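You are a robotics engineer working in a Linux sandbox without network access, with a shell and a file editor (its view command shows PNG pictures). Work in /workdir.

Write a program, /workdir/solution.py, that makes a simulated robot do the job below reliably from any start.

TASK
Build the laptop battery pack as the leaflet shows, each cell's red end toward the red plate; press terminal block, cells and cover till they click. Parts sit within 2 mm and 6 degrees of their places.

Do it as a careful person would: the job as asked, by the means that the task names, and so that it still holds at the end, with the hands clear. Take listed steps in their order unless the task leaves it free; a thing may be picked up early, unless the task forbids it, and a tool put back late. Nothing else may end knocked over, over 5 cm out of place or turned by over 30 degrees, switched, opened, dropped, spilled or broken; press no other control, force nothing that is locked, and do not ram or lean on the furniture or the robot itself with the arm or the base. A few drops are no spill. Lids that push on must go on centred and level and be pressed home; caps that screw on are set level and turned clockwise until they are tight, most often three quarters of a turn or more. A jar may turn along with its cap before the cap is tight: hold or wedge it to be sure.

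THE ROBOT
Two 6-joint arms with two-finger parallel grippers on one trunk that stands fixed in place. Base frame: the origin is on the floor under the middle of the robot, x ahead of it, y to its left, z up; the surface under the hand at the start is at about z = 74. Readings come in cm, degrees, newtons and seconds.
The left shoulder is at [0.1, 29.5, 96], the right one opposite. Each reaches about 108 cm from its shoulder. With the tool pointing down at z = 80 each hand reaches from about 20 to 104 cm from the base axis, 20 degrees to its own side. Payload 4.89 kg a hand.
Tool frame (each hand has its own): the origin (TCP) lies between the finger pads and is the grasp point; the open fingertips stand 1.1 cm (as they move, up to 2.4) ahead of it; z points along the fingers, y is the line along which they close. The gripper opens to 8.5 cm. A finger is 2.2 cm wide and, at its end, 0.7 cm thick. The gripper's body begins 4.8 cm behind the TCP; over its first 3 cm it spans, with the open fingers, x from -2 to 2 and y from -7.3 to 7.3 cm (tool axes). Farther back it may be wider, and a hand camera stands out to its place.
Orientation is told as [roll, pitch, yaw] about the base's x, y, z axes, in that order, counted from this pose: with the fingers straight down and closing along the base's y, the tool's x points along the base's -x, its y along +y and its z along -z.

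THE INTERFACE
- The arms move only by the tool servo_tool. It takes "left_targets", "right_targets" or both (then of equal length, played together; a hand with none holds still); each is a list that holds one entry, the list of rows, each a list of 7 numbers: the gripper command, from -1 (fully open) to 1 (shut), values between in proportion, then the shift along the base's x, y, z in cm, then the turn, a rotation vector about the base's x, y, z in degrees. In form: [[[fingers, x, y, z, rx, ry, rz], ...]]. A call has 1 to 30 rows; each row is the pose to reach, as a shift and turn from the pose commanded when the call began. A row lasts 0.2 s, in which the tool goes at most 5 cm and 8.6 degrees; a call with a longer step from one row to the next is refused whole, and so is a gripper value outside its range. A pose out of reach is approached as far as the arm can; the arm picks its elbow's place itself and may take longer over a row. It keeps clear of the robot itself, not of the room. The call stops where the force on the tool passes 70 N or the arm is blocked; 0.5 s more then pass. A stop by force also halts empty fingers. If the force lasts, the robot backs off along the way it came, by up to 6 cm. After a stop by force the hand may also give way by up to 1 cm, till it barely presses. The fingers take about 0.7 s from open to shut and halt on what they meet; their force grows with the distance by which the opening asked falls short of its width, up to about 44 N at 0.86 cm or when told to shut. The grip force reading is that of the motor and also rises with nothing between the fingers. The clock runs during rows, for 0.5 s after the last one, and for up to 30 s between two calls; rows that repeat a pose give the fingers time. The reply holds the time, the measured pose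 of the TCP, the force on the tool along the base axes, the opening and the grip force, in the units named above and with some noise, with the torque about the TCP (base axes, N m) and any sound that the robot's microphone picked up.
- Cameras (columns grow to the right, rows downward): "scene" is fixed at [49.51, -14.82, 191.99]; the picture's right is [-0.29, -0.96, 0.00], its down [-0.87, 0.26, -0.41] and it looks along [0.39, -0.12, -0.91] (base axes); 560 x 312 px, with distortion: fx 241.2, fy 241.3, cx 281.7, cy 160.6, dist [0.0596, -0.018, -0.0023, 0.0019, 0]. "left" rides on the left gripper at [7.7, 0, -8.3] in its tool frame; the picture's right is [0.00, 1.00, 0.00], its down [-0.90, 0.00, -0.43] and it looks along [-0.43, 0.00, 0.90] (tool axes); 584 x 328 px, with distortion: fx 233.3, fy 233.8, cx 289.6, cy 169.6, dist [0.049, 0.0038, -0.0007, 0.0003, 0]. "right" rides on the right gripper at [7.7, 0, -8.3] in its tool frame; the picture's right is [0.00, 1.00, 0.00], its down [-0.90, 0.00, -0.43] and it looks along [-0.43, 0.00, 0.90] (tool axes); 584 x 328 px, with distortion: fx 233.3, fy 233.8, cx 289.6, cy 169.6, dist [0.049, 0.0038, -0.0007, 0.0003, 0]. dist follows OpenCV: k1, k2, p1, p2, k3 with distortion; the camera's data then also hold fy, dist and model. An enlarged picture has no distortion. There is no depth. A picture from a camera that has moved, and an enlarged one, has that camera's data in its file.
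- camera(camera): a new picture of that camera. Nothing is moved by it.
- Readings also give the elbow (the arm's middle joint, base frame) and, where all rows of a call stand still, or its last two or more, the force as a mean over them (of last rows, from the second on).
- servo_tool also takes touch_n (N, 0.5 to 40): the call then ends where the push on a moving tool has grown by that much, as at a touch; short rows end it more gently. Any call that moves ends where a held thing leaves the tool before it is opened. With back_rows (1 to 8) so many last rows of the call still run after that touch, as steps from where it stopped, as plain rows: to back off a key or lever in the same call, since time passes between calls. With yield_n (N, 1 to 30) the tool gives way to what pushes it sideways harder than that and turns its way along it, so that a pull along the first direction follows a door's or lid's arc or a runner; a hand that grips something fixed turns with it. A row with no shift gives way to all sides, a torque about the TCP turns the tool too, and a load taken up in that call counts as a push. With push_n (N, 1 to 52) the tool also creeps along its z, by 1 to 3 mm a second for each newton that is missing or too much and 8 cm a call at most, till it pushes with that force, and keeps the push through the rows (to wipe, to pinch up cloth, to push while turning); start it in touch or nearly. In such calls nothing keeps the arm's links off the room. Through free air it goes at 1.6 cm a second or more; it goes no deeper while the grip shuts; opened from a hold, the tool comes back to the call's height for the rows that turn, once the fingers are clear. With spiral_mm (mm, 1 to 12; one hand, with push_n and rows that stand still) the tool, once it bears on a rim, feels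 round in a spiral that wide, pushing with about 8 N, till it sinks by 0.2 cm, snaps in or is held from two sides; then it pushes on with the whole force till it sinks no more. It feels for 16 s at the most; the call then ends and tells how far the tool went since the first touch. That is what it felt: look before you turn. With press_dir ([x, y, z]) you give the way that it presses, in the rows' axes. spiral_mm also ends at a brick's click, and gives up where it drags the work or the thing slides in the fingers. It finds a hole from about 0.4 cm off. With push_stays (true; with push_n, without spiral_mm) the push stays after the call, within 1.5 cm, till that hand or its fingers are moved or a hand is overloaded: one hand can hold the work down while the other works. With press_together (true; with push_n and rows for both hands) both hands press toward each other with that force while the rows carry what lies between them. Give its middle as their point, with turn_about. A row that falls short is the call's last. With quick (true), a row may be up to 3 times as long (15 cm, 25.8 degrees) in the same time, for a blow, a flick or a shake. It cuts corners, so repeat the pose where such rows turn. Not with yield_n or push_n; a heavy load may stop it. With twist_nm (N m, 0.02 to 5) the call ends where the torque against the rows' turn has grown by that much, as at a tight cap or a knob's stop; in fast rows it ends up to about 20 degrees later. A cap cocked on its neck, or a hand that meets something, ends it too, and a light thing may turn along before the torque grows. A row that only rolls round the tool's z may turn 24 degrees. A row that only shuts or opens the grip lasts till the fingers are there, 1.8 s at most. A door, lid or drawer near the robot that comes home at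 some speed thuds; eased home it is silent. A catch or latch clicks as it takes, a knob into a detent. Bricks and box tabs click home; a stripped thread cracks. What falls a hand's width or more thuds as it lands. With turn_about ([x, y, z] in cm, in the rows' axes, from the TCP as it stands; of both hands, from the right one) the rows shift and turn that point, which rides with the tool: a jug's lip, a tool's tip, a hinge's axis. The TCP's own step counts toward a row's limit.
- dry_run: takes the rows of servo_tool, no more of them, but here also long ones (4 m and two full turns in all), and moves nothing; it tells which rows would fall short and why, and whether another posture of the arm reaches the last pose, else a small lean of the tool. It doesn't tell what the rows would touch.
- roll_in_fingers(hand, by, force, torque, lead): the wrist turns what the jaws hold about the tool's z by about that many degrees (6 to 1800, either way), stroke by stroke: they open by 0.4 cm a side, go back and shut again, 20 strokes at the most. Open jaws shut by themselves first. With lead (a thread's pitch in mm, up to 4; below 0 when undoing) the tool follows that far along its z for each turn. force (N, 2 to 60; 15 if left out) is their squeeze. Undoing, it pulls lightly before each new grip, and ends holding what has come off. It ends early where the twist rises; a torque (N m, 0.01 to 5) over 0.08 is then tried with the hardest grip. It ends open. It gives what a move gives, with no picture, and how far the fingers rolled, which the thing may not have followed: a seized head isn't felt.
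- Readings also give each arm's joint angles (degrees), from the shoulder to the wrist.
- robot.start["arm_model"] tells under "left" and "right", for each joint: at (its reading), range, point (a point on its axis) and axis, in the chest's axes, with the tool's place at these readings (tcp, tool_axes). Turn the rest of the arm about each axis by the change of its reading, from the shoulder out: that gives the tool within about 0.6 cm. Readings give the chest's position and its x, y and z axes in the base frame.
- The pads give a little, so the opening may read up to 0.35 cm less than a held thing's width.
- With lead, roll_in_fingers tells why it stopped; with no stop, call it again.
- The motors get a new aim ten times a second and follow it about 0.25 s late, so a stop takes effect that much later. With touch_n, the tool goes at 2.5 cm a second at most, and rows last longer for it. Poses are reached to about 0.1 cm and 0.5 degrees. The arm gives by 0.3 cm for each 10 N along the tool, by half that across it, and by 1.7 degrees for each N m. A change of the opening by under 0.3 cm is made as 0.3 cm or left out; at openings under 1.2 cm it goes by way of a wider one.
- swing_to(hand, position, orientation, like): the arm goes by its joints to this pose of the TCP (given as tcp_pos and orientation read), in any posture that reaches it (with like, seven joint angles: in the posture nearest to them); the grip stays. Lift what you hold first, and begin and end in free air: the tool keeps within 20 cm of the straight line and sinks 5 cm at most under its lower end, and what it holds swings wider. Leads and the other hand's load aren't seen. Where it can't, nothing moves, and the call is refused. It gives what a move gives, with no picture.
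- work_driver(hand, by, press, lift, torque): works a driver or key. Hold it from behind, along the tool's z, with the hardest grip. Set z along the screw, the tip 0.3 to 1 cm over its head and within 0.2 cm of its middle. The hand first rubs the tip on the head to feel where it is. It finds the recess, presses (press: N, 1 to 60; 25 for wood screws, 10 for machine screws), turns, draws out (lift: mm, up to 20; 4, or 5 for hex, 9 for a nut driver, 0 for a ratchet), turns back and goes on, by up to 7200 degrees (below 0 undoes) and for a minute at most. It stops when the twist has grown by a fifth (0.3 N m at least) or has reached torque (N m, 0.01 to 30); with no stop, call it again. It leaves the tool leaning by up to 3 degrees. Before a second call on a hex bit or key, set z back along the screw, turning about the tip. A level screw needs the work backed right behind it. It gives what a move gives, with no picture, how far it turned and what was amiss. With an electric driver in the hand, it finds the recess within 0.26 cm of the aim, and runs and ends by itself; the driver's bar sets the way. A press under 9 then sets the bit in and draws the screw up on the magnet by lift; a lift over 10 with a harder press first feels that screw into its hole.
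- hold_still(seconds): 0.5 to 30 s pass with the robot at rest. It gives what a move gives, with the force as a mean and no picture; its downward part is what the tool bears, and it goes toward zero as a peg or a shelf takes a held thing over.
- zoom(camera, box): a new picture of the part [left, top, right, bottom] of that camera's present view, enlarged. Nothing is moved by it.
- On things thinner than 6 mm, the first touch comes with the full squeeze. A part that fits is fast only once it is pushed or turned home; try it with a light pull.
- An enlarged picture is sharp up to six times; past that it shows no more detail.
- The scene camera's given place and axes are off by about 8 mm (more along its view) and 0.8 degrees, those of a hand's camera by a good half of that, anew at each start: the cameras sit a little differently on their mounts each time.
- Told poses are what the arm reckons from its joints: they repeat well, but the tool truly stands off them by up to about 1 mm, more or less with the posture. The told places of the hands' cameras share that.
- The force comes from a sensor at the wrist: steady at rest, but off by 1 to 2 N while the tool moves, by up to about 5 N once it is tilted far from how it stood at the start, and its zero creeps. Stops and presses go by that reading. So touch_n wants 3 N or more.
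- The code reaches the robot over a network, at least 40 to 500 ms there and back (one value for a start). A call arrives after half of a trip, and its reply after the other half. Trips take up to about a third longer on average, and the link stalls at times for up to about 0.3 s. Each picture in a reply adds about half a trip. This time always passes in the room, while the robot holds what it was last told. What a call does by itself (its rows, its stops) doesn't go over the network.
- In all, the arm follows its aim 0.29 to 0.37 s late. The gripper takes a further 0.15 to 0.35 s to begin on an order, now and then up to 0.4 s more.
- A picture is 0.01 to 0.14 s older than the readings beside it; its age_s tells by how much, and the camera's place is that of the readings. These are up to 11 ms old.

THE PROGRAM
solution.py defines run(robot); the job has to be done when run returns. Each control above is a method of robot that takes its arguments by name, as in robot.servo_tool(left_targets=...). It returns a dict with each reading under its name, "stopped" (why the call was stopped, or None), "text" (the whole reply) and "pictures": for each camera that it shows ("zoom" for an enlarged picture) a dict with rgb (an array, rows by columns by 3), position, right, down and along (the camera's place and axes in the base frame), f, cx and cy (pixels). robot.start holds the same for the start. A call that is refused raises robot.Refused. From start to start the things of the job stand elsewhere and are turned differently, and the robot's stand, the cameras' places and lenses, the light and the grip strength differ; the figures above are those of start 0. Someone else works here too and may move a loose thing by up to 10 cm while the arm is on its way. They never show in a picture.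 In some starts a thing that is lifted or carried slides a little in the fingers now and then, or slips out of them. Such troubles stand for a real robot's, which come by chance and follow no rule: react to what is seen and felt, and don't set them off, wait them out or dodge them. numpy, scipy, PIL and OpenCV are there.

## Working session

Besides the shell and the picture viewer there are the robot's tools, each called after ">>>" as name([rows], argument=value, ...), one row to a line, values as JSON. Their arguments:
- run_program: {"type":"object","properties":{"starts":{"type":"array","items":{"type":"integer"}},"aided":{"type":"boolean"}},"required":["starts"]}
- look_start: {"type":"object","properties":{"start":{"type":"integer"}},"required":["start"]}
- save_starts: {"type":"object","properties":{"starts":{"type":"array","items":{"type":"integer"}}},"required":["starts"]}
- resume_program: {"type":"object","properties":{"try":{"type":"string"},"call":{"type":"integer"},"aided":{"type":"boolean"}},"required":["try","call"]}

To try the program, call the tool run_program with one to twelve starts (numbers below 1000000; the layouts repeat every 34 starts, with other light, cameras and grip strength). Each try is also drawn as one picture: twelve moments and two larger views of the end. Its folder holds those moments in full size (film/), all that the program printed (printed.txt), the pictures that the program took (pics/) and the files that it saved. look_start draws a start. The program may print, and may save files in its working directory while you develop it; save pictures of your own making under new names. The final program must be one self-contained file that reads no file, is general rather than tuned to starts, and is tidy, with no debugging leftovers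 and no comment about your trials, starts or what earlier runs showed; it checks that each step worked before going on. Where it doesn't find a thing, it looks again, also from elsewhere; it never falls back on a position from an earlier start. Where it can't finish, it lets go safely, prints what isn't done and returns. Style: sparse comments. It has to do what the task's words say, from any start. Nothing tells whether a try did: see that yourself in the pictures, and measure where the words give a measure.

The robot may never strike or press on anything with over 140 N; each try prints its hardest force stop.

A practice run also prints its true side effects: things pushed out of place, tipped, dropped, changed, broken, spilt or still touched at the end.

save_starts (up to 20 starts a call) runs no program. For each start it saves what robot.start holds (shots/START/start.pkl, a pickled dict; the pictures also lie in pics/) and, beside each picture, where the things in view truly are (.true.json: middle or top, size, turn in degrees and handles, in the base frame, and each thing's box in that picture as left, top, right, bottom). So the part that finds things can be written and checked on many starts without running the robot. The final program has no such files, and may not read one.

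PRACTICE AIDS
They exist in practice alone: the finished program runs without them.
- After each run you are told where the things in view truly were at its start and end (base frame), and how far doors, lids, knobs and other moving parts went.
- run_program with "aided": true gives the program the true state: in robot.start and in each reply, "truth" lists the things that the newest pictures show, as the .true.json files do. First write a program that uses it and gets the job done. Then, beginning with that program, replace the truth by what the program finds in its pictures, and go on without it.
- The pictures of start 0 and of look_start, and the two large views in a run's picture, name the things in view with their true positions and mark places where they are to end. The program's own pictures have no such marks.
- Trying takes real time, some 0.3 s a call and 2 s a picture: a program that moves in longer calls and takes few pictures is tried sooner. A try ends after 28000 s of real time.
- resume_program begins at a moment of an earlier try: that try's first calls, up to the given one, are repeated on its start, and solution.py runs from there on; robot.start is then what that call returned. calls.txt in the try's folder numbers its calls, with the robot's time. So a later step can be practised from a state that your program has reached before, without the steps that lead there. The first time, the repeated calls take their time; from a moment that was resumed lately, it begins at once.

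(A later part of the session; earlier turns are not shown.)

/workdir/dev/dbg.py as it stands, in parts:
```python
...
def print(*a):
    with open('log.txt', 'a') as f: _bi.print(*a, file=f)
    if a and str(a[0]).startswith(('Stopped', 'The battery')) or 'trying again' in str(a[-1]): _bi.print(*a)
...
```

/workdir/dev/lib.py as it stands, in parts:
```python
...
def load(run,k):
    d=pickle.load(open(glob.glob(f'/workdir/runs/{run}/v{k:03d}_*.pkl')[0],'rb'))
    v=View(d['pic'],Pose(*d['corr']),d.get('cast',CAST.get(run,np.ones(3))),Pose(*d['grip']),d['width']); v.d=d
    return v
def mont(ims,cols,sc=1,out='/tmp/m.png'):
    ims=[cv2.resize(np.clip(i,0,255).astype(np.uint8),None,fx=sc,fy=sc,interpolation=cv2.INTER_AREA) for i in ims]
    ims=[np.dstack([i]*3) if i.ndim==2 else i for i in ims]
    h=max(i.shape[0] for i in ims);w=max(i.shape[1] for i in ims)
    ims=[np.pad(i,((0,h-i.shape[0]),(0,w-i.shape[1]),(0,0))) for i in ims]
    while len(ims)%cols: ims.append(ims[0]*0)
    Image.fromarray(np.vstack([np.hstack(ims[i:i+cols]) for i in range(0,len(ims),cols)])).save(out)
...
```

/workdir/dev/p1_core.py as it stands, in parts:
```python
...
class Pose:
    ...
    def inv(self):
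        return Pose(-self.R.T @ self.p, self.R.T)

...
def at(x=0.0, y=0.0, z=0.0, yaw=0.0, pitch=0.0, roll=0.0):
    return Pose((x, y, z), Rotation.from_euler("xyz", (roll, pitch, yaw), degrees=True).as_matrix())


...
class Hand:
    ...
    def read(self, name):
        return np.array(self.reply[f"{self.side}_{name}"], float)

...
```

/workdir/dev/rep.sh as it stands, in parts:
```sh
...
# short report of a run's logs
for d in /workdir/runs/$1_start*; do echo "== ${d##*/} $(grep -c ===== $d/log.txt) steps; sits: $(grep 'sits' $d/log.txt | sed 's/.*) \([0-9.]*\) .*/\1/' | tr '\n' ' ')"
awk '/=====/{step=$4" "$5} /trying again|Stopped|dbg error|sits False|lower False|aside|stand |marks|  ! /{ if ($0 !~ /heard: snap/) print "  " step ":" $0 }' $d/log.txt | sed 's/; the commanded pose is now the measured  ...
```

View /workdir/runs/015_start4/film.png

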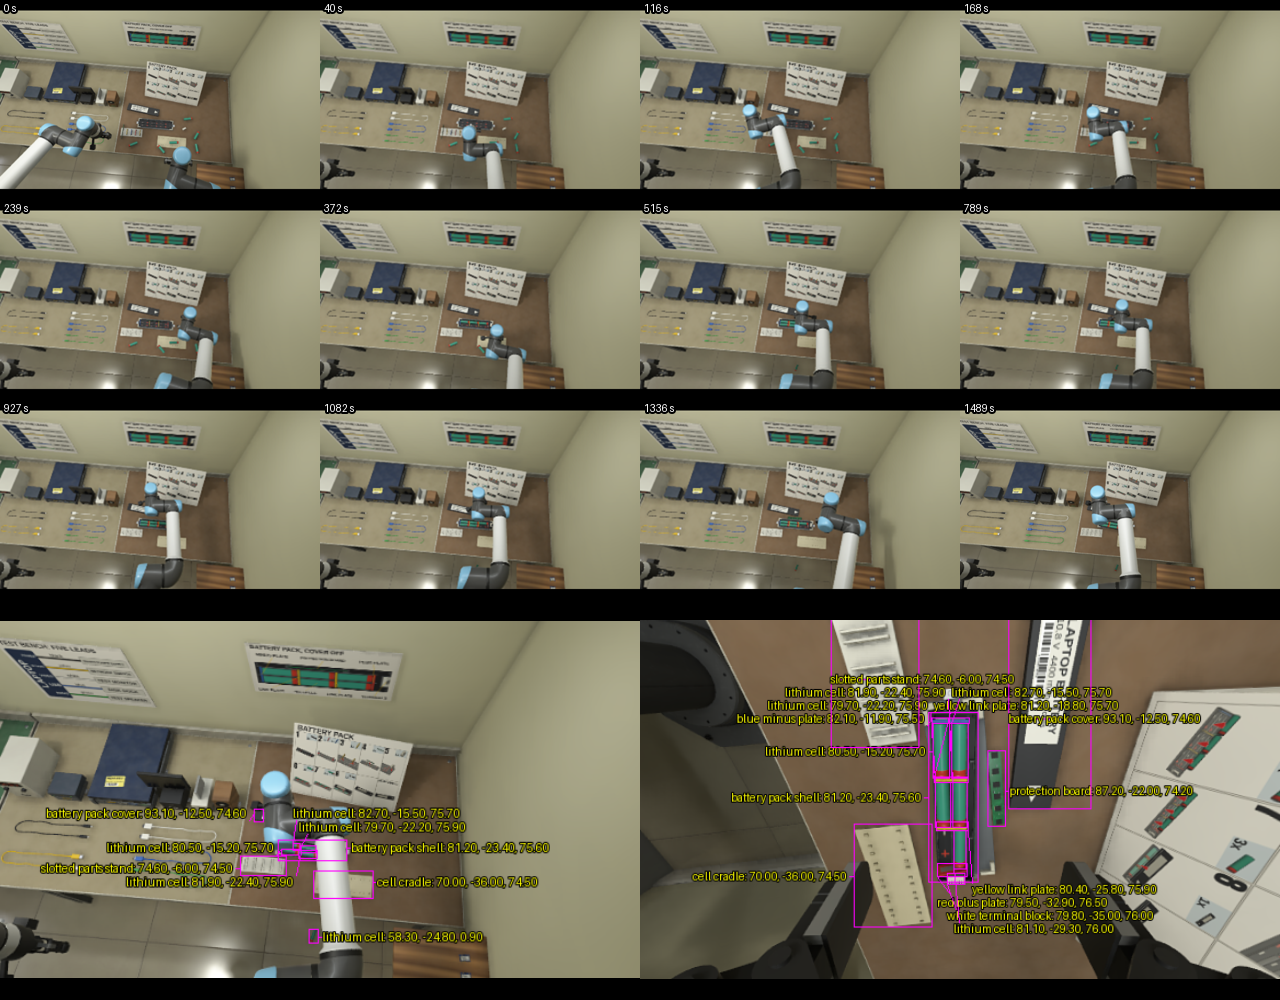

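```bash
cd /workdir && cat > /tmp/a.py <<'E'
exec(open('/workdir/dev/lib.py').read())
run='015_start4'
ims=[]
for k in (11,12,13,14,56,57,65,66):
    try:
        v=load(run,k); print(k,v.d['names'][:3],v.rgb.shape,v.d['t'])
        S=Pose(*v.d['extra']['shell'])
        for t in v.d['truth']:
            if 'cradle' in t['name'] : print('   ',t['name'],np.round(S.inv()@t['centre'],2),t['yaw'],t.get('tilt'),t.get('size'))
        ims.append(v.rgb)
    except Exception as e: print(k,e)
mont(ims,2,1.0 if ims[0].shape[1]<700 else 0.6)
E
python3 /tmp/a.py; sed -n 1,400p runs/015_start4/calls.txt | awk '$0 ~ /(36[89]|37[0-9]|38[01])\.[0-9]/' | cut -c1-200 | head -20
```

```text
11 ['look', 'survey', 'new'] (327, 584, 3) 49.1
    cell cradle [ 14.03 -12.05  -0.2 ] -90.0 0 [20.8, 8.0, 1.0]
12 ['look', 'survey', 'new'] (327, 584, 3) 50.9
13 ['look', 'survey', 'new'] (327, 584, 3) 53.9
    cell cradle [ 14.03 -12.05  -0.2 ] -90.0 0 [20.8, 8.0, 1.0]
14 ['look', 'survey', 'new'] (327, 584, 3) 55.7
    cell cradle [ 14.03 -12.05  -0.2 ] -90.0 0 [20.8, 8.0, 1.0]
56 ['look', 'examine', 'approach'] (327, 584, 3) 368.3
    cell cradle [ 14.09 -12.06  -0.2 ] -90.0 0 [20.8, 8.0, 1.0]
57 ['look', 'approach', 'find'] (327, 584, 3) 370.3
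    cell cradle [ 14.09 -12.06  -0.2 ] -90.0 0 [20.8, 8.0, 1.0]
65 ['look', 'survey', 'new'] (327, 584, 3) 432.9
    cell cradle [ 14.09 -12.06  -0.2 ] -90.0 0 [20.8, 8.0, 1.0]
66 ['look', 'survey', 'new'] (327, 584, 3) 434.7
    cell cradle [ 14.09 -12.06  -0.2 ] -90.0 0 [20.8, 8.0, 1.0]
207 368.3 s servo_tool
208 368.4 s zoom
209 370.3 s servo_tool
210 370.4 s zoom
211 371.7 s servo_tool
212 374.0 s servo_tool
213 375.9 s servo_tool
214 377.4 s servo_tool
215 381.1 s servo_tool
216 381.1 s zoom
```

View /tmp/m.png

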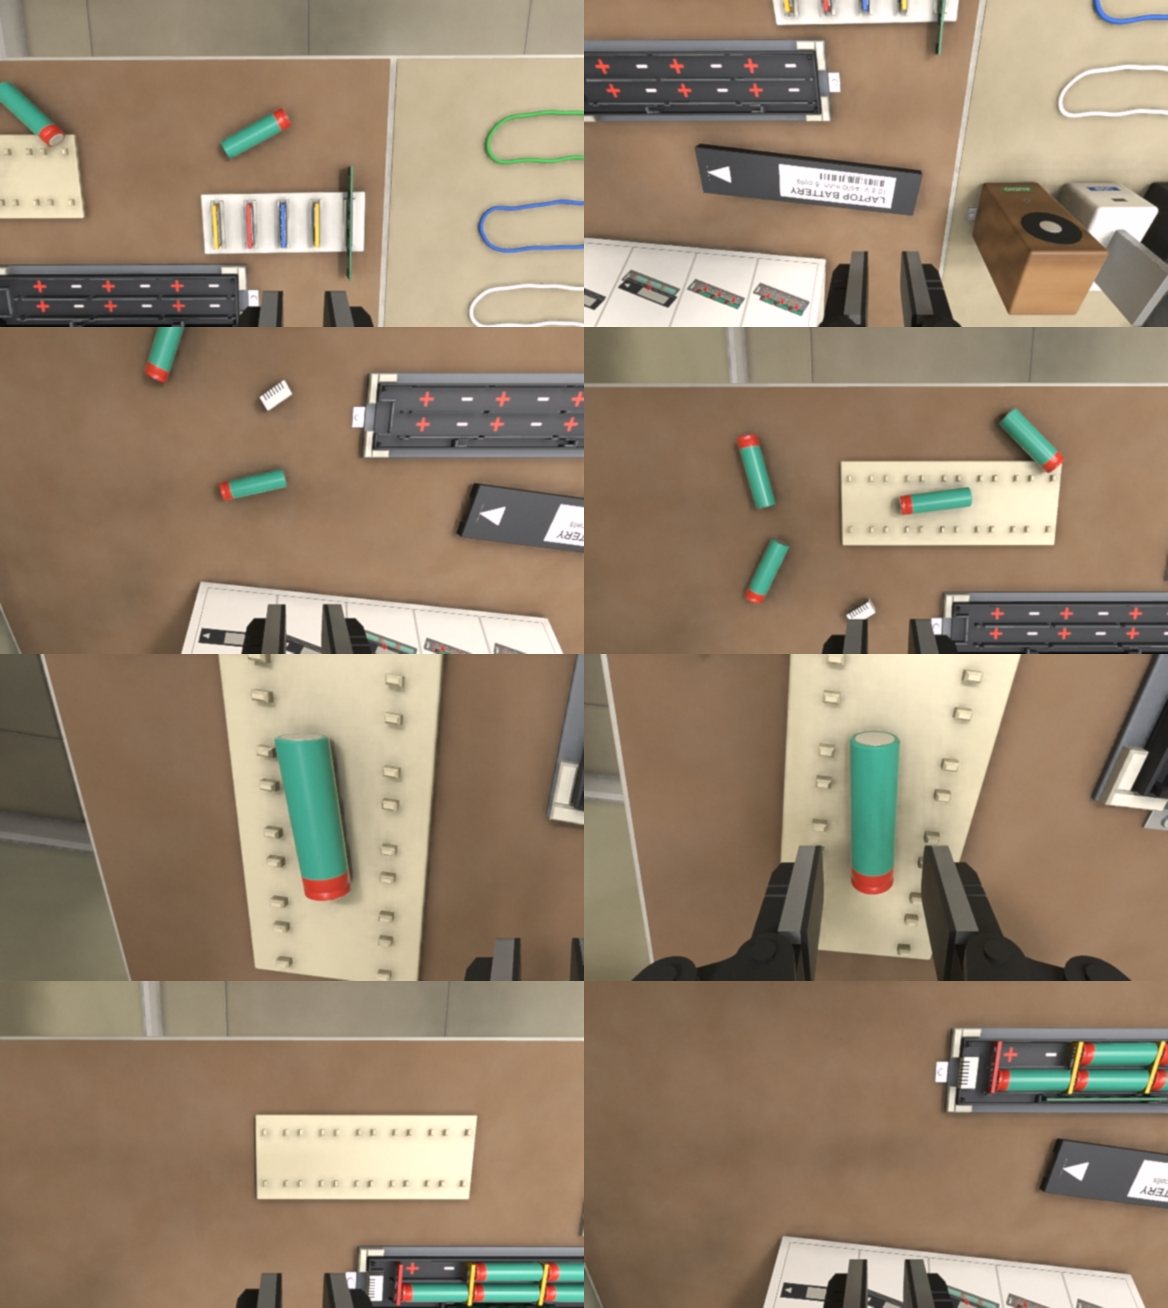

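```bash
cd /workdir && ls shots | tr '\n' ' '; cat > /tmp/a.py <<'E'
exec(open('/workdir/dev/lib.py').read())
import json
for s in sorted(int(x) for x in os.listdir('shots')):
    T={}
    for f in glob.glob(f'shots/{s}/pics/*.true.json'):
        j=json.load(open(f))
        j=j if isinstance(j,list) else j.get('things',j)
        for t in j: T[(t['name'],tuple(np.round(t.get('centre',t.get('middle',t.get('top'))),0)))]=t
    T=list(T.values())
    sh=[t for t in T if 'shell' in t['name']][0]
    S=at(*sh['centre'],sh['yaw'])@at(-1.0,-0.475,-0.5)
    cr=[t for t in T if 'cradle' in t['name']]
    st=[t for t in T if 'stand' in t['name']]
    f=lambda t:'(%.0f,%.0f,%.1f)'%tuple(S.inv()@t['centre'])
    print(s,'cr',[f(t) for t in cr],'st',[f(t) for t in st],' '.join(f(t) for t in T if t['name']=='lithium cell'))
E
python3 /tmp/a.py; sed -n 205,217p runs/015_start4/calls.txt
```

```text
0 1 10 11 12 13 14 15 16 17 18 19 2 3 4 5 6 7 8 9 205 362.3 s zoom
206 367.1 s servo_tool
207 368.3 s servo_tool
208 368.4 s zoom
209 370.3 s servo_tool
210 370.4 s zoom
211 371.7 s servo_tool
212 374.0 s servo_tool
213 375.9 s servo_tool
214 377.4 s servo_tool
215 381.1 s servo_tool
216 381.1 s zoom
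217 382.5 s servo_toolTraceback (most recent call last):
  File "/tmp/a.py", line 10, in <module>
    sh=[t for t in T if 'shell' in t['name']][0]
       ~~~~~~~~~~~~~~~~~~~~~~~~~~~~~~~~~~~~~~^^^
IndexError: list index out of range
```

```bash
cd /workdir && ls shots/0 shots/0/pics; cat > /tmp/a.py <<'E'
exec(open('/workdir/dev/lib.py').read())
import json
for s in sorted(int(x) for x in os.listdir('shots')):
    T={}
    for f in glob.glob(f'shots/{s}/pics/*.true.json'):
        j=json.load(open(f))
        j=j if isinstance(j,list) else j.get('things',j)
        for t in j: T[(t['name'],tuple(np.round(t.get('centre',t.get('middle',t.get('top'))),0)))]=t
    T=list(T.values())
    sh=[t for t in T if 'shell' in t['name']]
    if not sh: print(s,'no shell'); continue
    sh=sh[0]
    S=at(*sh['centre'],sh['yaw'])@at(-1.0,-0.475,-0.5)
    cr=[t for t in T if 'cradle' in t['name']]
    st=[t for t in T if 'stand' in t['name']]
    f=lambda t:'(%.0f,%.0f,%.1f)'%tuple(S.inv()@t['centre'])
    print(s,'cr',*[f(t) for t in cr],'st',*[f(t) for t in st],'|',' '.join(f(t) for t in T if t['name']=='lithium cell'))
E
python3 /tmp/a.py
cat > solution.py <<'E'
import numpy as np, pickle
from PIL import Image
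def run(robot):
    def show(tag):
        r = robot.camera(camera="scene")
        print(tag, r["time"], [(np.round(t["centre"], 2).tolist(), t["yaw"], t.get("tilt")) for t in r["truth"] if (t["name"] == "lithium cell" and t["centre"][0] < 72) or "cradle" in t["name"]])
    print(robot.start["right_tcp_pos"], robot.start["right_width"])
    show("a")
    for k in range(3):
        robot.hold_still(seconds=1.0)
        show("b")
E
```

```text
shots/0:
pics
start.pkl

shots/0/pics:
000_left.json
000_left.png
000_left.true.json
000_right.json
000_right.png
000_right.true.json
000_scene.json
000_scene.png
000_scene.true.json
0 no shell
1 no shell
2 no shell
3 no shell
4 no shell
5 cr (14,-12,-0.2) st (-14,-11,-0.2) | (-1,-10,0.2) (-2,-20,0.2) (10,-19,0.2) (25,0,0.2) (16,10,0.2) (34,-6,0.2)
6 cr (14,-11,-0.2) st (-14,-9,-0.2) | (24,9,0.2) (-4,-20,0.2) (1,-10,0.5) (10,-10,0.7) (35,0,0.2) (29,-18,0.2)
7 no shell
8 cr (10,-12,-0.2) st (-13,-9,-0.2) | (2,-12,0.7) (13,-19,0.5) (32,-10,0.2) (-5,-19,0.2) (18,5,0.2) (19,-12,0.7)
9 cr (14,-12,-0.2) st (-13,-10,-0.2) | (2,-7,0.2) (30,-12,0.2) (13,-20,0.2) (5,11,0.2) (-3,-19,0.2) (18,11,0.2)
10 cr (14,-9,-0.2) st (-16,-14,-0.2) | (32,-13,0.2) (-10,-21,0.2) (26,2,0.2) (8,-15,0.5) (-1,-16,0.2) (23,-17,0.2)
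11 cr (12,-9,-0.2) st (-15,-14,-0.2) | (4,-9,0.7) (24,7,0.2) (32,-17,0.2) (-3,-16,0.2) (28,-8,0.2) (4,-17,0.2)
12 cr (14,-12,-0.2) st (-15,-10,-0.2) | (-2,-13,0.2) (-7,11,0.2) (11,-20,0.2) (23,1,0.2) (-11,-19,0.2) (23,-1,0.2)
13 no shell
14 no shell
15 no shell
16 cr (14,-12,-0.2) st (-16,-10,-0.2) | (-3,-13,0.2) (23,-0,0.2) (13,12,0.2) (11,-21,0.2) (-2,-9,0.2) (33,-3,0.2)
17 no shell
18 no shell
19 no shell
```

>>> resume_program(try="015_start4", call=214, aided=true)

```text
start 4: the program crashed; ended at 377 s after 1 calls; force stops 0; side effects: bp cell1 on the floor; bp cell0 is still touched; picture: runs/016_start4/film.png
truly, at the start (base frame, cm): blue minus plate middle [74.6, -6.0, 75.4], turned -89.0 degrees; yellow link plate middle [74.7, -12.4, 75.4], turned -89.0 degrees; yellow link plate middle [74.5, -2.8, 75.4], turned -89.0 degrees; red plus plate middle [74.6, -9.2, 75.4], turned -89.0 degrees; protection board middle [74.5, 0.4, 75.3], turned 1.0 degrees; white terminal block middle [80.7, -44.6, 74.7], turned -148.0 degrees; lithium cell middle [69.7, -37.6, 75.4], turned -83.0 degrees; lithium cell middle [64.3, -29.0, 75.2], turned 46.0 degrees; lithium cell middle [66.0, -8.4, 74.9], turned 117.0 degrees; lithium cell middle [76.4, -53.8, 74.9], turned -28.0 degrees; lithium cell middle [67.0, -54.2, 74.9], turned -168.0 degrees; lithium cell middle [88.7, -47.1, 74.9], turned -77.0 degrees; battery pack cover middle [93.1, -12.5, 74.6], turned -98.0 degrees; slotted parts stand middle [74.6, -6.0, 74.5], turned -89.0 degrees; cell cradle middle [70.0, -36.0, 74.5], turned -90.0 degrees; wireless card middle [48.0, -73.0, 90.1], turned -83.0 degrees
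truly, at the end (base frame, cm): blue minus plate middle [82.1, -11.5, 75.5], turned -90.0 degrees; yellow link plate middle [82.1, -25.5, 75.5], turned -90.0 degrees; yellow link plate middle [82.1, -18.5, 75.5], turned -91.0 degrees; red plus plate middle [82.1, -32.5, 75.5], turned -91.0 degrees; protection board middle [84.7, -21.9, 75.5], turned 90.0 degrees; white terminal block middle [82.5, -34.7, 75.4], turned -90.0 degrees; lithium cell middle [69.7, -37.6, 76.6], turned -83.0 degrees; lithium cell middle [50.4, -23.0, 8.9], turned 175.0 degrees; lithium cell middle [66.0, -8.4, 74.9], turned 117.0 degrees; lithium cell middle [83.1, -15.0, 75.6], turned -91.0 degrees; lithium cell middle [83.1, -29.0, 75.6], turned -90.0 degrees; lithium cell middle [83.1, -22.0, 75.6], turned -90.0 degrees; battery pack cover middle [93.1, -12.5, 74.6], turned -98.0 degrees; cell cradle middle [70.0, -36.0, 74.5], turned -90.0 degrees; battery pack shell middle [82.5, -23.0, 75.2], turned -90.0 degrees; slotted parts stand middle [74.6, -6.0, 74.5], turned -89.0 degrees
[69.74, -37.6, 78.68] 1.85
Traceback (most recent call last):
  File "solution.py", line 8, in run
    show("a")
    ~~~~^^^^^
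  File "solution.py", line 6, in show
    print(tag, r["time"], [(np.round(t["centre"], 2).tolist(), t["yaw"], t.get("tilt")) for t in r["truth"] if (t["name"] == "lithium cell" and t["centre"][0] < 72) or "cradle" in t["name"]])
               ~^^^^^^^^
KeyError: 'time'
```

```bash
cd /workdir && cat > solution.py <<'E'
import numpy as np
def run(robot):
    def show(tag, r0):
        r = robot.camera(camera="scene")
        print(tag, r0.get("time"), r0.get("right_tcp_pos"), r0.get("right_wrist_force"), [(np.round(t["centre"], 2).tolist(), t["yaw"]) for t in r["truth"] if (t["name"] == "lithium cell" and t["centre"][0] < 72 and t["centre"][1] < -15) or "cradle" in t["name"]])
    f = 1 - 2 * 3.22 / 8.5
    show("still", robot.hold_still(seconds=2.0))
    show("down", robot.servo_tool(right_targets=[[[f, 0, 0, -1.5, 0, 0, 0]]]))
    show("still", robot.hold_still(seconds=1.0))
    show("touch", robot.servo_tool(right_targets=[[[f, 0, 0, -k * 2 / 7, 0, 0, 0] for k in range(1, 8)]], touch_n=4.0))
    show("still", robot.hold_still(seconds=1.0))
    show("shut", robot.servo_tool(right_targets=[[[1, 0, 0, 0, 0, 0, 0]] * 3]))
    show("still", robot.hold_still(seconds=1.0))
    show("up", robot.servo_tool(right_targets=[[[1, 0, 0, 1.2, 0, 0, 0]]]))
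    show("still", robot.hold_still(seconds=1.0))
    show("still", robot.hold_still(seconds=1.0))
E
```

```text
(no output)
```

>>> resume_program(try="015_start4", call=210, aided=true)

```text
start 4: the program ran to its end; ended at 387 s after 20 calls; force stops 0; side effects: bp cell0 is still touched; picture: runs/017_start4/film.png
truly, at the start (base frame, cm): blue minus plate middle [74.6, -6.0, 75.4], turned -89.0 degrees; yellow link plate middle [74.7, -12.4, 75.4], turned -89.0 degrees; yellow link plate middle [74.5, -2.8, 75.4], turned -89.0 degrees; red plus plate middle [74.6, -9.2, 75.4], turned -89.0 degrees; protection board middle [74.5, 0.4, 75.3], turned 1.0 degrees; white terminal block middle [80.7, -44.6, 74.7], turned -148.0 degrees; lithium cell middle [69.7, -37.6, 75.4], turned -83.0 degrees; lithium cell middle [64.3, -29.0, 75.2], turned 46.0 degrees; lithium cell middle [66.0, -8.4, 74.9], turned 117.0 degrees; lithium cell middle [76.4, -53.8, 74.9], turned -28.0 degrees; lithium cell middle [67.0, -54.2, 74.9], turned -168.0 degrees; lithium cell middle [88.7, -47.1, 74.9], turned -77.0 degrees; battery pack cover middle [93.1, -12.5, 74.6], turned -98.0 degrees; slotted parts stand middle [74.6, -6.0, 74.5], turned -89.0 degrees; cell cradle middle [70.0, -36.0, 74.5], turned -90.0 degrees; wireless card middle [48.0, -73.0, 90.1], turned -83.0 degrees
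truly, at the end (base frame, cm): blue minus plate middle [82.1, -11.5, 75.5], turned -90.0 degrees; yellow link plate middle [82.1, -25.5, 75.5], turned -90.0 degrees; yellow link plate middle [82.1, -18.5, 75.5], turned -91.0 degrees; red plus plate middle [82.1, -32.5, 75.5], turned -91.0 degrees; protection board middle [84.7, -21.9, 75.5], turned 90.0 degrees; white terminal block middle [82.5, -34.7, 75.4], turned -90.0 degrees; lithium cell middle [69.6, -37.6, 76.6], turned -83.0 degrees; lithium cell middle [60.4, -25.1, 74.9], turned 47.0 degrees; lithium cell middle [66.0, -8.4, 74.9], turned 117.0 degrees; lithium cell middle [83.1, -15.0, 75.6], turned -91.0 degrees; lithium cell middle [83.1, -29.0, 75.6], turned -90.0 degrees; lithium cell middle [83.1, -22.0, 75.6], turned -90.0 degrees; battery pack cover middle [93.1, -12.5, 74.6], turned -98.0 degrees; cell cradle middle [70.0, -36.0, 74.5], turned -90.0 degrees; battery pack shell middle [82.5, -23.0, 75.2], turned -90.0 degrees; slotted parts stand middle [74.6, -6.0, 74.5], turned -89.0 degrees
still 373.0 [69.63, -37.62, 80.87] [0.2, 0.2, -0.3] [([69.7, -37.6, 75.4], -83.0), ([64.3, -29.0, 75.2], 46.0), ([70.0, -36.0, 74.5], -90.0)]
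down 373.9 [69.62, -37.61, 79.34] [0.3, 0.2, -0.2] [([69.7, -37.6, 75.4], -83.0), ([64.3, -29.0, 75.2], 46.0), ([70.0, -36.0, 74.5], -90.0)]
still 375.6 [69.63, -37.61, 79.37] [0.1, -0.1, 0.0] [([69.7, -37.6, 75.4], -83.0), ([64.3, -29.0, 75.2], 46.0), ([70.0, -36.0, 74.5], -90.0)]
touch 377.8 [69.62, -37.63, 77.39] [0.2, 0.1, 0.0] [([69.7, -37.6, 75.4], -83.0), ([64.3, -29.0, 75.2], 46.0), ([70.0, -36.0, 74.5], -90.0)]
still 379.4 [69.63, -37.63, 77.39] [0.0, -0.3, 0.0] [([69.7, -37.6, 75.4], -83.0), ([64.3, -29.0, 75.2], 46.0), ([70.0, -36.0, 74.5], -90.0)]
shut 381.4 [69.63, -37.63, 77.41] [-0.1, -0.1, 0.2] [([69.6, -37.6, 75.4], -83.0), ([62.0, -26.7, 74.9], 47.0), ([70.0, -36.0, 74.5], -90.0)]
still 383.0 [69.63, -37.63, 77.41] [-0.1, 0.0, 0.2] [([69.6, -37.6, 75.4], -83.0), ([60.4, -25.1, 74.9], 47.0), ([70.0, -36.0, 74.5], -90.0)]
up 384.0 [69.63, -37.64, 78.56] [-0.1, 0.1, -0.7] [([69.6, -37.6, 76.6], -83.0), ([60.4, -25.1, 74.9], 47.0), ([70.0, -36.0, 74.5], -90.0)]
still 385.6 [69.63, -37.63, 78.56] [0.0, 0.1, -0.6] [([69.6, -37.6, 76.6], -83.0), ([60.4, -25.1, 74.9], 47.0), ([70.0, -36.0, 74.5], -90.0)]
still 387.3 [69.63, -37.63, 78.56] [-0.1, 0.4, -1.0] [([69.6, -37.6, 76.6], -83.0), ([60.4, -25.1, 74.9], 47.0), ([70.0, -36.0, 74.5], -90.0)]
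```

```bash
cd /workdir && for s in 7 16; do echo "#### $s"; awk '/===== 5 /{p=1} /===== 6 /{p=0} p' runs/015_start$s/log.txt | sed 's/row 3 (right hand): it sank and bears again, or is held from two sides/sank/; s/the right tool went since the first touch//' | cut -c1-150; done; echo; for s in 1 2 3 4 19; do echo "#### $s"; awk '/===== 5 /{p=1} /===== 6 /{p=0} p' runs/015_start$s/log.txt | grep -E "rec[23]|hold|inhand|lower|sits" | cut -c1-150; done
```

```text
#### 7
[229 v39] ===== 5 terminal block
[233 v40]  rec1 (12.56 -20.92 0.00 | -90.1 -0.1 122.1) 0.87 true-est [ 0.06 -0.    0.14] yaw 175.0 tilt 0
[235 v41]  rec2 (12.47 -20.84 0.09 | 0.3 -0.1 -62.6) 1.15 true-est [ 0.06 -0.1  -0.08] yaw -0.3 tilt 0
[246 v42]  rec3 (12.46 -20.84 0.09 | 0.3 -0.2 -62.6) 1.13 true-est [ 0.06 -0.09 -0.09] yaw -0.3 tilt 0
[246 v42]  hold (-0.00 0.00 2.66 | 0.0 0.0 -90.0) open 4.00 fit yaw 117
[254 v42]  taken 2.59
      route [ 12. -21.] [13. -6.] [13. -6.] [13.  0.]
[262 v43]  inhand (-0.08 1.06 1.08 | -18.7 -0.0 0.0) true-est [ 0.03 -0.77 -1.35] yaw -0.2 tilt 0
      ! [278] stopped in sank; the commanded pose is now the measured one [': [-0.03, 0.66, -0.53]']
[278 v43]  lower False (-1.09 -0.10 1.18 | -0.5 -0.0 2.2) [-0.1 -0.6  2.6]
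[280 v44]  inhand (-0.00 -0.56 -0.50 | 5.4 -0.0 -0.0) true-est [ 0.11 -0.3  -0.72] yaw -0.1 tilt 17
      ! [289] stopped in sank; the commanded pose is now the measured one [': [-0.27, 0.21, -0.66]']
[289 v44]  lower False (-0.35 -0.24 0.84 | -0.1 0.4 0.1) [0.1 0.3 2.5]
[290 v45]  inhand (-0.02 -0.00 -0.00 | 0.0 0.0 -0.1) true-est [ 0.08 -0.29 -0.74] yaw 0.1 tilt 12
      ! [298] stopped in sank; the commanded pose is now the measured one [': [-0.21, 0.23, -0.67]']
[298 v45]  lower False (-0.43 -0.18 0.78 | -0.2 0.1 0.1) [-0.1 -0.5  2.7]
the terminal block did not go in - trying again
[308 v45]  aside (18.68 0.48 0.12 | 0.0 0.0 90.0)
[320 v49] survey cove:0.96,0.52 cell:0.99,0.99,0.98,0.98,0.98,0.96,0.59 plus: minu: link: prot: term:1.00,0.56
[326 v50]  rec1 (18.88 0.59 0.05 | -0.4 -0.1 89.9) 1.20 true-est [-0.11  0.   -0.05] yaw 0.2 tilt 0
[331 v51]  rec2 (18.85 0.57 0.11 | -0.3 -0.2 89.8) 1.16 true-est [-0.1  -0.03 -0.1 ] yaw 0.2 tilt 0
[331 v51]  hold (0.00 0.00 2.66 | 0.0 0.0 90.0) open 4.00 fit yaw 90
[338 v51]  taken 2.59
      route [19.  1.] [17.  5.] [13.  6.] [13.  0.]
[341 v52]  inhand (-0.01 -0.01 -0.00 | -0.0 -0.0 0.0) true-est [ 0.    0.02 -0.08] yaw -0.1 tilt 2
      ! [348] stopped in sank; the commanded pose is now the measured one [': [-0.16, -0.05, -0.67]']
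[348 v52]  lower True (-0.06 0.14 0.08 | -0.0 -0.4 0.1) [0.1 0.1 1.9]
      ! [356]  ['heard: snap']
      press 26 z 3.78 [-3.9  1.1 24.8] [-0.04  0.14  0.05]
[358 v52]  pressed -0.11
[359 v53]  sits True (-0.02 -0.03 -0.01 | 0.1 -0.0 0.2) 0.98 true-est [-0.11  0.   -0.04] yaw 0.1 tilt 0
#### 16
[245 v39] ===== 5 terminal block
[246 v40]  rec1 (5.20 8.08 0.09 | -0.3 -0.2 -2.8) 1.10 true-est [ 0.05  0.02 -0.15] yaw -0.3 tilt 0
[251 v41]  rec2 (5.22 8.15 0.04 | 0.5 -0.1 -2.8) 1.13 true-est [ 0.03 -0.04 -0.1 ] yaw -0.3 tilt 0
[251 v41]  hold (0.00 0.00 2.66 | 0.0 0.0 90.0) open 4.00 fit yaw -3
[259 v41]  taken 2.60
      route [5. 8.] [17.  6.] [13.  6.] [13.  0.]
[264 v42]  inhand (0.03 0.01 0.01 | -0.0 -0.0 0.1) true-est [ 0.01 -0.03 -0.09] yaw -0.7 tilt 1
      ! [281] stopped in sank; the commanded pose is now the measured one [': [-0.02, -0.19, -0.77]']
[281 v42]  lower True (-0.20 -0.06 -0.02 | 0.7 -0.8 0.4) [ 0.8 -0.1  2.4]
      press 10 z 4.45 [-0.9 -0.8  9.6] [-0.16 -0.02 -0.01]
[291 v42]  pressed 0.56
the terminal block does not lie in its seat - trying again
[304 v46] survey cove:0.96,0.49 cell:0.99,0.99,0.98,0.98,0.97,0.97,0.50 plus: minu: link: prot: term:0.67,0.54
[310 v47]  rec1 (11.41 -0.05 2.16 | 65.5 -11.7 95.6) 0.81 true-est [ 0.21 -1.45  1.06] yaw -5.7 tilt 1
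[313 v48]  rec2 (12.96 0.51 1.46 | -0.6 -0.3 90.1) 0.98 true-est [-0.02  0.03 -0.11] yaw -0.2 tilt 1
[318 v49]  rec3 (12.95 0.51 1.43 | -0.4 -0.2 90.2) 1.00 true-est [-0.02  0.02 -0.09] yaw -0.3 tilt 1
[318 v49]  hold (0.00 0.00 2.66 | 0.0 0.0 -90.0) open 4.00 fit yaw -90
[326 v49]  taken 2.60
      route [13.  1.] [19.  3.] [13.  6.] [13.  0.]
[329 v50]  inhand (-0.06 0.00 -0.00 | -0.0 -0.0 0.0) true-est [-0.01 -0.02 -0.06] yaw -0.2 tilt 1
      ! [337] stopped in sank; the commanded pose is now the measured one [': [-0.03, 0.21, -0.56]']
[337 v50]  lower False (-0.22 -0.05 0.45 | -0.1 0.1 0.2) [ 0.2 -0.1  0.6]
[339 v51]  inhand (0.04 0.00 -0.00 | 0.0 0.0 0.0) true-est [-0.03  0.04 -0.06] yaw -0.3 tilt 1
      ! [351] stopped in sank; the commanded pose is now the measured one [': [-0.33, 0.2, -0.39]']
[351 v51]  lower False (-0.19 -0.26 0.43 | 1.1 0.8 -0.1) [ 1.5 -1.1  0.7]
[352 v52]  inhand (-0.00 0.00 -0.00 | -0.0 -0.0 0.0) true-est [-0.01 -0.02 -0.11] yaw 0.0 tilt 1
      ! [368] stopped in sank; the commanded pose is now the measured one [': [-0.41, 0.38, -0.16]']
the terminal block slipped out of the fingers - trying again
      ! [370] stopped in row 3 (right hand): the held thing left the tool; the commanded pose is now the measured one []
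[381 v56] survey cove:0.96,0.50 cell:1.00,0.99,0.99,0.98,0.98,0.97,0.52 plus: minu: link: prot: term:0.71,0.52
[388 v57]  rec1 (12.26 -0.13 2.51 | 103.6 -19.5 98.5) 0.71 true-est [-0.15 -1.38  1.62] yaw 6.4 tilt 82
[392 v58]  rec2 (13.47 0.47 0.90 | 81.4 -1.4 91.2) 0.86 true-est [ 0.02 -0.05 -0.05] yaw 13.8 tilt 82
[399 v59]  rec3 (13.47 0.46 0.91 | 81.4 -1.5 91.0) 0.98 true-est [ 0.03 -0.06 -0.04] yaw 13.9 tilt 82
[399 v59]  hold (-0.00 1.70 1.93 | 0.0 -35.0 -90.0) open 4.00 aside yaw -87
[407 v59]  taken 2.60
[418 v59]  aside (18.75 4.25 0.12 | 0.0 0.0 90.0)
[423 v60]  rec1 (18.85 4.28 0.06 | -0.4 -0.1 91.3) 1.17 true-est [ 0.    0.01 -0.12] yaw -0.3 tilt 0
[428 v61]  rec2 (18.85 4.28 0.04 | -0.6 -0.1 91.3) 1.18 true-est [ 0.    0.01 -0.1 ] yaw -0.4 tilt 0
[428 v61]  hold (0.00 -0.00 2.66 | 0.0 0.0 -90.0) open 4.00 fit yaw -89
[436 v61]  taken 2.60
      route [19.  4.] [18.  5.] [13.  6.] [13.  0.]
[439 v62]  inhand (0.00 -0.00 0.00 | -0.0 -0.0 -0.0) true-est [-0.    0.08 -0.03] yaw -0.2 tilt 1
      ! [453] stopped in sank; the commanded pose is now the measured one [': [0.06, -0.12, -0.32]']
[453 v62]  lower True (0.14 0.07 0.02 | -1.1 0.2 0.4) [-1.  -0.5  0.7]
      ! [463]  ['heard: snap']
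      press 26 z 3.74 [-7.8  0.1 25.9] [-0.07  0.25  0.  ]
[464 v62]  pressed -0.15
[466 v63]  sits True (-0.01 -0.07 -0.01 | -0.0 0.0 0.4) 0.84 true-est [ 0.02 -0.06 -0.11] yaw 0.9 tilt 0

#### 1
[237 v41]  rec2 (-20.24 0.41 0.15 | -0.4 0.4 -121.7) 1.12 true-est [-0.02 -0.13 -0.25] yaw -0.2 tilt 0
[237 v41]  hold (-0.00 0.00 2.66 | 0.0 0.0 -90.0) open 4.00 fit yaw 58
[254 v42]  inhand (-0.04 0.00 -0.00 | 0.0 -0.0 -0.0) true-est [ 0.09 -0.01 -0.17] yaw 0.0 tilt 2
[257 v42]  lower True (-0.01 0.03 0.12 | -0.2 -0.2 0.0) [-0.8 -0.4  1.1]
[269 v43]  sits True (0.05 -0.01 -0.00 | 0.1 0.0 0.3) 0.86 true-est [ 0.17  0.02 -0.15] yaw 0.1 tilt 0
#### 2
[240 v41]  rec2 (-22.30 -14.74 0.07 | 0.4 -0.0 42.8) 1.16 true-est [ 0.01  0.05 -0.05] yaw 0.1 tilt 0
[240 v41]  hold (0.00 0.00 2.66 | 0.0 0.0 90.0) open 4.00 fit yaw 43
[254 v42]  inhand (0.03 0.15 -0.12 | -2.0 0.0 -0.0) true-est [ 0.05 -0.07  0.18] yaw 0.0 tilt 1
[258 v42]  lower True (0.06 -0.05 -0.03 | 0.2 -0.3 -0.0) [0.  0.4 0.6]
[269 v43]  sits True (-0.00 -0.06 -0.02 | 0.6 0.0 -0.1) 1.00 true-est [ 0.11  0.01 -0.02] yaw -0.0 tilt 0
#### 3
[268 v41]  rec2 (5.38 -19.05 0.10 | 0.0 0.3 111.0) 1.17 true-est [ 0.09 -0.04 -0.11] yaw 0.0 tilt 0
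[268 v41]  hold (0.00 0.00 2.66 | 0.0 0.0 -90.0) open 4.00 fit yaw -69
[280 v42]  inhand (-0.03 -0.01 0.00 | -0.0 -0.0 -0.0) true-est [ 0.08 -0.04  0.  ] yaw 0.1 tilt 0
[284 v42]  lower True (-0.03 0.06 0.12 | 0.0 0.0 -0.1) [-1.   0.   1.4]
[297 v43]  sits True (0.04 -0.04 -0.01 | -1.1 0.0 0.0) 1.00 true-est [ 0.17 -0.   -0.06] yaw 0.0 tilt 0
#### 4
[238 v41]  rec2 (22.65 -1.23 0.06 | -0.1 -0.2 31.9) 1.19 true-est [-0.02 -0.06 -0.06] yaw 0.2 tilt 0
[238 v41]  hold (0.00 0.00 2.66 | 0.0 0.0 90.0) open 4.00 fit yaw 32
[250 v42]  inhand (0.06 -0.01 -0.01 | -0.0 0.0 -0.1) true-est [-0.09 -0.08 -0.03] yaw 0.1 tilt 0
[253 v42]  lower True (0.01 -0.02 0.07 | -0.1 0.2 0.0) [0.1 0.4 1.1]
[264 v43]  sits True (0.03 -0.09 -0.01 | 0.2 0.0 -0.1) 1.00 true-est [ 0.02 -0.08 -0.05] yaw 0.1 tilt 0
#### 19
[228 v41]  rec2 (-0.97 -17.01 0.11 | -0.0 0.2 161.2) 1.14 true-est [ 0.09  0.15 -0.23] yaw 1.0 tilt 0
[228 v41]  hold (0.00 0.00 2.66 | 0.0 0.0 -90.0) open 4.00 fit yaw -19
[240 v42]  inhand (-0.05 -0.00 0.00 | -0.0 -0.0 0.1) true-est [ 0.04  0.07 -0.14] yaw -0.1 tilt 1
[243 v42]  lower True (0.05 -0.00 0.13 | 0.2 -0.1 -0.1) [-0.1  0.5  1.3]
[254 v43]  sits True (0.10 -0.06 -0.01 | -0.7 0.0 -0.3) 0.92 true-est [ 0.05  0.04 -0.18] yaw 0.2 tilt 0
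```

```bash
cd /workdir && awk '/===== 7 /{p=1} /===== 8 /{p=0} p' runs/015_start19/log.txt | cut -c1-150; echo; awk '/===== 6 /{p=1} /===== 7 /{p=0} p' runs/015_start1/log.txt | cut -c1-150; grep -h survey runs/015_start*/log.txt | grep -v "plus: minu: link: prot: term:$" | cut -c1-170 | head -14
```

```text
[285 v47] ===== 7 cell
[288 v48]  rec1 (35.61 -7.86 0.25 | 0.0 0.7 101.8) 0.94 true-est [ 0.05  0.14 -0.18] yaw 0.3 tilt 0
[290 v49]  rec2 (35.60 -7.87 0.28 | 0.0 0.7 102.1) 0.91 true-est [ 0.05  0.13 -0.21] yaw 0.1 tilt 0
[290 v49]  hold (0.00 0.00 2.14 | 0.0 0.0 0.0) open 3.22 fit yaw 12
[298 v49]  taken 1.80
      route [36. -8.] [26.  5.] [0. 6.] [0. 1.]
[306 v50]  inhand (0.01 -0.01 0.01 | 0.0 -0.0 0.2) true-est [-0.05 -0.02 -0.23] yaw 0.0 tilt 2
      press 6 z 4.08 [0.4 1.  1.9] [-0.15  0.02  0.01]
[314 v50]  lower True (-0.12 -0.04 1.16 | -0.1 0.1 0.2) [ 0.2 -0.3 -0.5]
      press 10 z 5.21 [-0.5  0.2 10.9] [-0.2   0.07  0.02]
[323 v50]  pressed 0.99
the cell does not lie in its seat - trying again
[335 v54] survey cove:0.96,0.52 cell:1.11,0.99,0.99,0.98,0.98,0.80 plus: minu: link: prot: term:
[341 v55]  rec1 (-0.95 0.25 2.78 | 0.0 14.6 -179.7) 0.50 true-est [-0.59 -0.76 -1.4 ] yaw 179.8 tilt 17
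[343 v56]  rec2 (-1.00 1.06 1.46 | 0.0 15.7 -179.9) 0.34 true-est [-0.96  0.03 -0.15] yaw -179.9 tilt 17
[348 v57]  rec1 (20.08 9.10 0.29 | 0.0 -0.2 -107.4) 1.00 true-est [ 0.05 -0.13 -0.22] yaw 0.6 tilt 0
[350 v58]  rec2 (20.09 9.11 0.28 | 0.0 -0.3 -107.3) 1.00 true-est [ 0.07 -0.14 -0.21] yaw 0.5 tilt 0
[350 v58]  hold (0.00 0.00 2.14 | 0.0 0.0 180.0) open 3.22 fit yaw -18
[358 v58]  taken 1.84
      route [20.  9.] [19.  6.] [0. 6.] [0. 1.]
[364 v59]  inhand (0.01 0.04 -0.00 | 0.0 0.0 -0.1) true-est [-0.08 -0.11 -0.18] yaw 0.4 tilt 1
      press 6 z 4.83 [-1.   0.6  6. ] [-0.2   0.08 -0.02]
      press 6 z 4.84 [0.1 0.  5.4] [-0.12  0.13 -0.01]
      press 6 z 4.85 [0.5 0.7 5.6] [-0.2   0.12 -0.03]
      press 6 z 4.83 [-0.7  0.1  5.6] [-0.21  0.1  -0.03]
[383 v59]  lower False (0.36 0.06 1.83 | 0.4 -0.2 0.2) [ 0.6 -0.1  0.4]
[384 v60]  inhand (0.01 -0.03 -0.01 | 0.0 0.0 -0.1) true-est [-0.1  -0.12 -0.18] yaw 0.1 tilt 1
      press 6 z 4.84 [-0.6 -0.1  5.7] [0.07 0.14 0.02]
      press 6 z 4.82 [-0.7  0.3  5.6] [-0.04  0.15  0.02]
      press 6 z 4.83 [-0.8  0.3  5.6] [-0.07  0.12  0.02]
      press 6 z 4.83 [-1.3  0.   6.3] [0.02 0.1  0.03]
[403 v60]  lower False (-0.04 0.05 1.83 | 0.3 0.1 0.1) [ 0.4  1.  -0.1]
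[404 v61]  inhand (0.01 0.00 -0.00 | -0.0 0.0 0.0) true-est [-0.1  -0.04 -0.23] yaw 0.0 tilt 1
      press 6 z 4.83 [-0.7  0.2  5.5] [-0.01  0.05  0.02]
      press 6 z 4.84 [0.3 1.1 5.5] [-0.18  0.04 -0.01]
      press 6 z 4.82 [0.  0.4 5.7] [-0.1   0.01 -0.02]
      press 6 z 4.81 [-0.1 -0.1  5.2] [-0.07  0.02 -0.02]
[424 v61]  lower False (-0.14 0.04 1.82 | 0.1 0.2 -0.2) [ 0.3  0.5 -0.1]
the cell did not go in - trying again
[433 v61]  aside (20.84 0.96 0.28 | 0.0 0.0 -0.0)
[445 v65] survey cove:0.93,0.51 cell:1.41,1.00,0.99,0.98,0.98,0.69 plus: minu: link: prot: term:
[452 v66]  rec1 (-0.01 1.14 0.82 | -0.0 -0.1 1.2) 0.65 true-est [-0.14 -0.06 -0.05] yaw -1.0 tilt 30
[455 v67]  rec2 (-0.02 1.09 0.84 | -0.0 0.1 0.1) 0.78 true-est [-0.13 -0.02 -0.07] yaw 0.1 tilt 30
      ! [461]  ['heard: snap']
      press 26 z 4.05 [-7.6 -1.1 25.2] [-0.12  0.19  0.01]
[463 v67]  pressed -0.17
[464 v68]  sits True (-0.02 0.01 -0.01 | 0.0 -0.1 -0.0) 0.88 true-est [-0.06  0.   -0.15] yaw 0.2 tilt 32

[269 v43] ===== 6 cell
[275 v44]  rec1 (21.76 9.97 0.29 | -0.0 -0.5 0.4) 1.00 true-est [-0.01  0.09 -0.19] yaw 0.6 tilt 0
[282 v45]  rec2 (21.74 10.02 0.22 | 0.0 -0.1 0.7) 0.91 true-est [ 0.01  0.03 -0.13] yaw 0.3 tilt 0
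[282 v45]  hold (0.00 0.00 2.14 | 0.0 0.0 0.0) open 3.22 fit yaw -89
[289 v45]  taken 1.84
      route [22. 10.] [17. -6.] [-7. -6.] [-7.  1.]
[294 v46]  inhand (-0.08 -0.00 0.24 | 0.0 1.5 0.1) true-est [ 0.1   0.01 -0.3 ] yaw 0.1 tilt 1
      press 6 z 4.62 [-0.3  0.3  5.2] [-0.19  0.01 -0.01]
      press 6 z 4.60 [-0.3  0.2  5.3] [-0.17 -0.03 -0.01]
      press 6 z 4.58 [-0.5  0.3  5.6] [-0.21 -0.01 -0.02]
      press 6 z 4.58 [-0.7 -0.1  5.7] [-0.08 -0.07 -0.01]
[313 v46]  lower False (-0.25 -0.04 1.82 | -0.4 0.3 0.0) [-1.  -0.5 -1.2]
[314 v47]  inhand (-0.01 -0.04 -0.00 | -0.0 -0.0 0.1) true-est [ 0.15 -0.01 -0.25] yaw 0.0 tilt 2
      press 6 z 4.54 [-0.6  0.3  5. ] [-0.19 -0.07 -0.01]
[322 v47]  lower True (0.01 -0.05 1.12 | -0.0 0.2 -0.0) [-0.2 -0.8 -0.8]
      ! [330]  ['heard: snap']
      press 26 z 4.05 [-3.1 -2.4 26. ] [ 0.01 -0.06 -0.02]
[331 v47]  pressed -0.17
[333 v48]  sits True (-0.06 0.00 -0.02 | 0.0 0.2 -0.2) 0.64 true-est [-0.12  0.08 -0.12] yaw 0.0 tilt 12
[58 v14] survey cove:0.95,0.46 cell:1.00,0.99,0.99,0.98,0.98,0.83,0.25 plus:0.70,0.47 minu:0.91 link:0.88,0.86 prot:0.65 term:1.07,0.58
[61 v14] survey cove:0.96,0.49 cell:0.99,0.99,0.99,0.98,0.98,0.97,0.45 plus:0.71,0.34 minu:0.88 link:0.91,0.84 prot:0.70 term:0.96,0.67
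[304 v46] survey cove:0.96,0.49 cell:0.99,0.99,0.98,0.98,0.97,0.97,0.50 plus: minu: link: prot: term:0.67,0.54
[381 v56] survey cove:0.96,0.50 cell:1.00,0.99,0.99,0.98,0.98,0.97,0.52 plus: minu: link: prot: term:0.71,0.52
[55 v14] survey cove:0.94,0.51 cell:1.00,0.99,0.99,0.99,0.98,0.98,0.29 plus:0.87,0.38 minu:0.98 link:0.97,0.90 prot:0.73 term:0.79,0.54
[59 v14] survey cove:0.91,0.57 cell:0.99,0.99,0.98,0.98,0.98,0.97,0.45 plus:0.93,0.37 minu:0.93 link:0.97,0.91 prot:0.81,0.54 term:0.94,0.52
[65 v14] survey cove:0.93,0.49 cell:1.00,0.99,0.99,0.99,0.97,0.97,0.44 plus:0.88,0.38 minu:0.99 link:0.98,0.89 prot:0.86,0.56 term:0.96,0.61
[56 v14] survey cove:0.98,0.52 cell:1.00,0.99,0.99,0.99,0.98,0.96,0.25 plus:0.79,0.42 minu:0.94 link:0.87,0.82 prot:0.85,0.56 term:1.02,0.66
[60 v14] survey cove:0.97,0.49 cell:0.99,0.99,0.98,0.98,0.97,0.96,0.44 plus:0.83,0.48 minu:0.84 link:0.90,0.85 prot:0.85 term:0.94,0.65
[320 v49] survey cove:0.96,0.52 cell:0.99,0.99,0.98,0.98,0.98,0.96,0.59 plus: minu: link: prot: term:1.00,0.56
```

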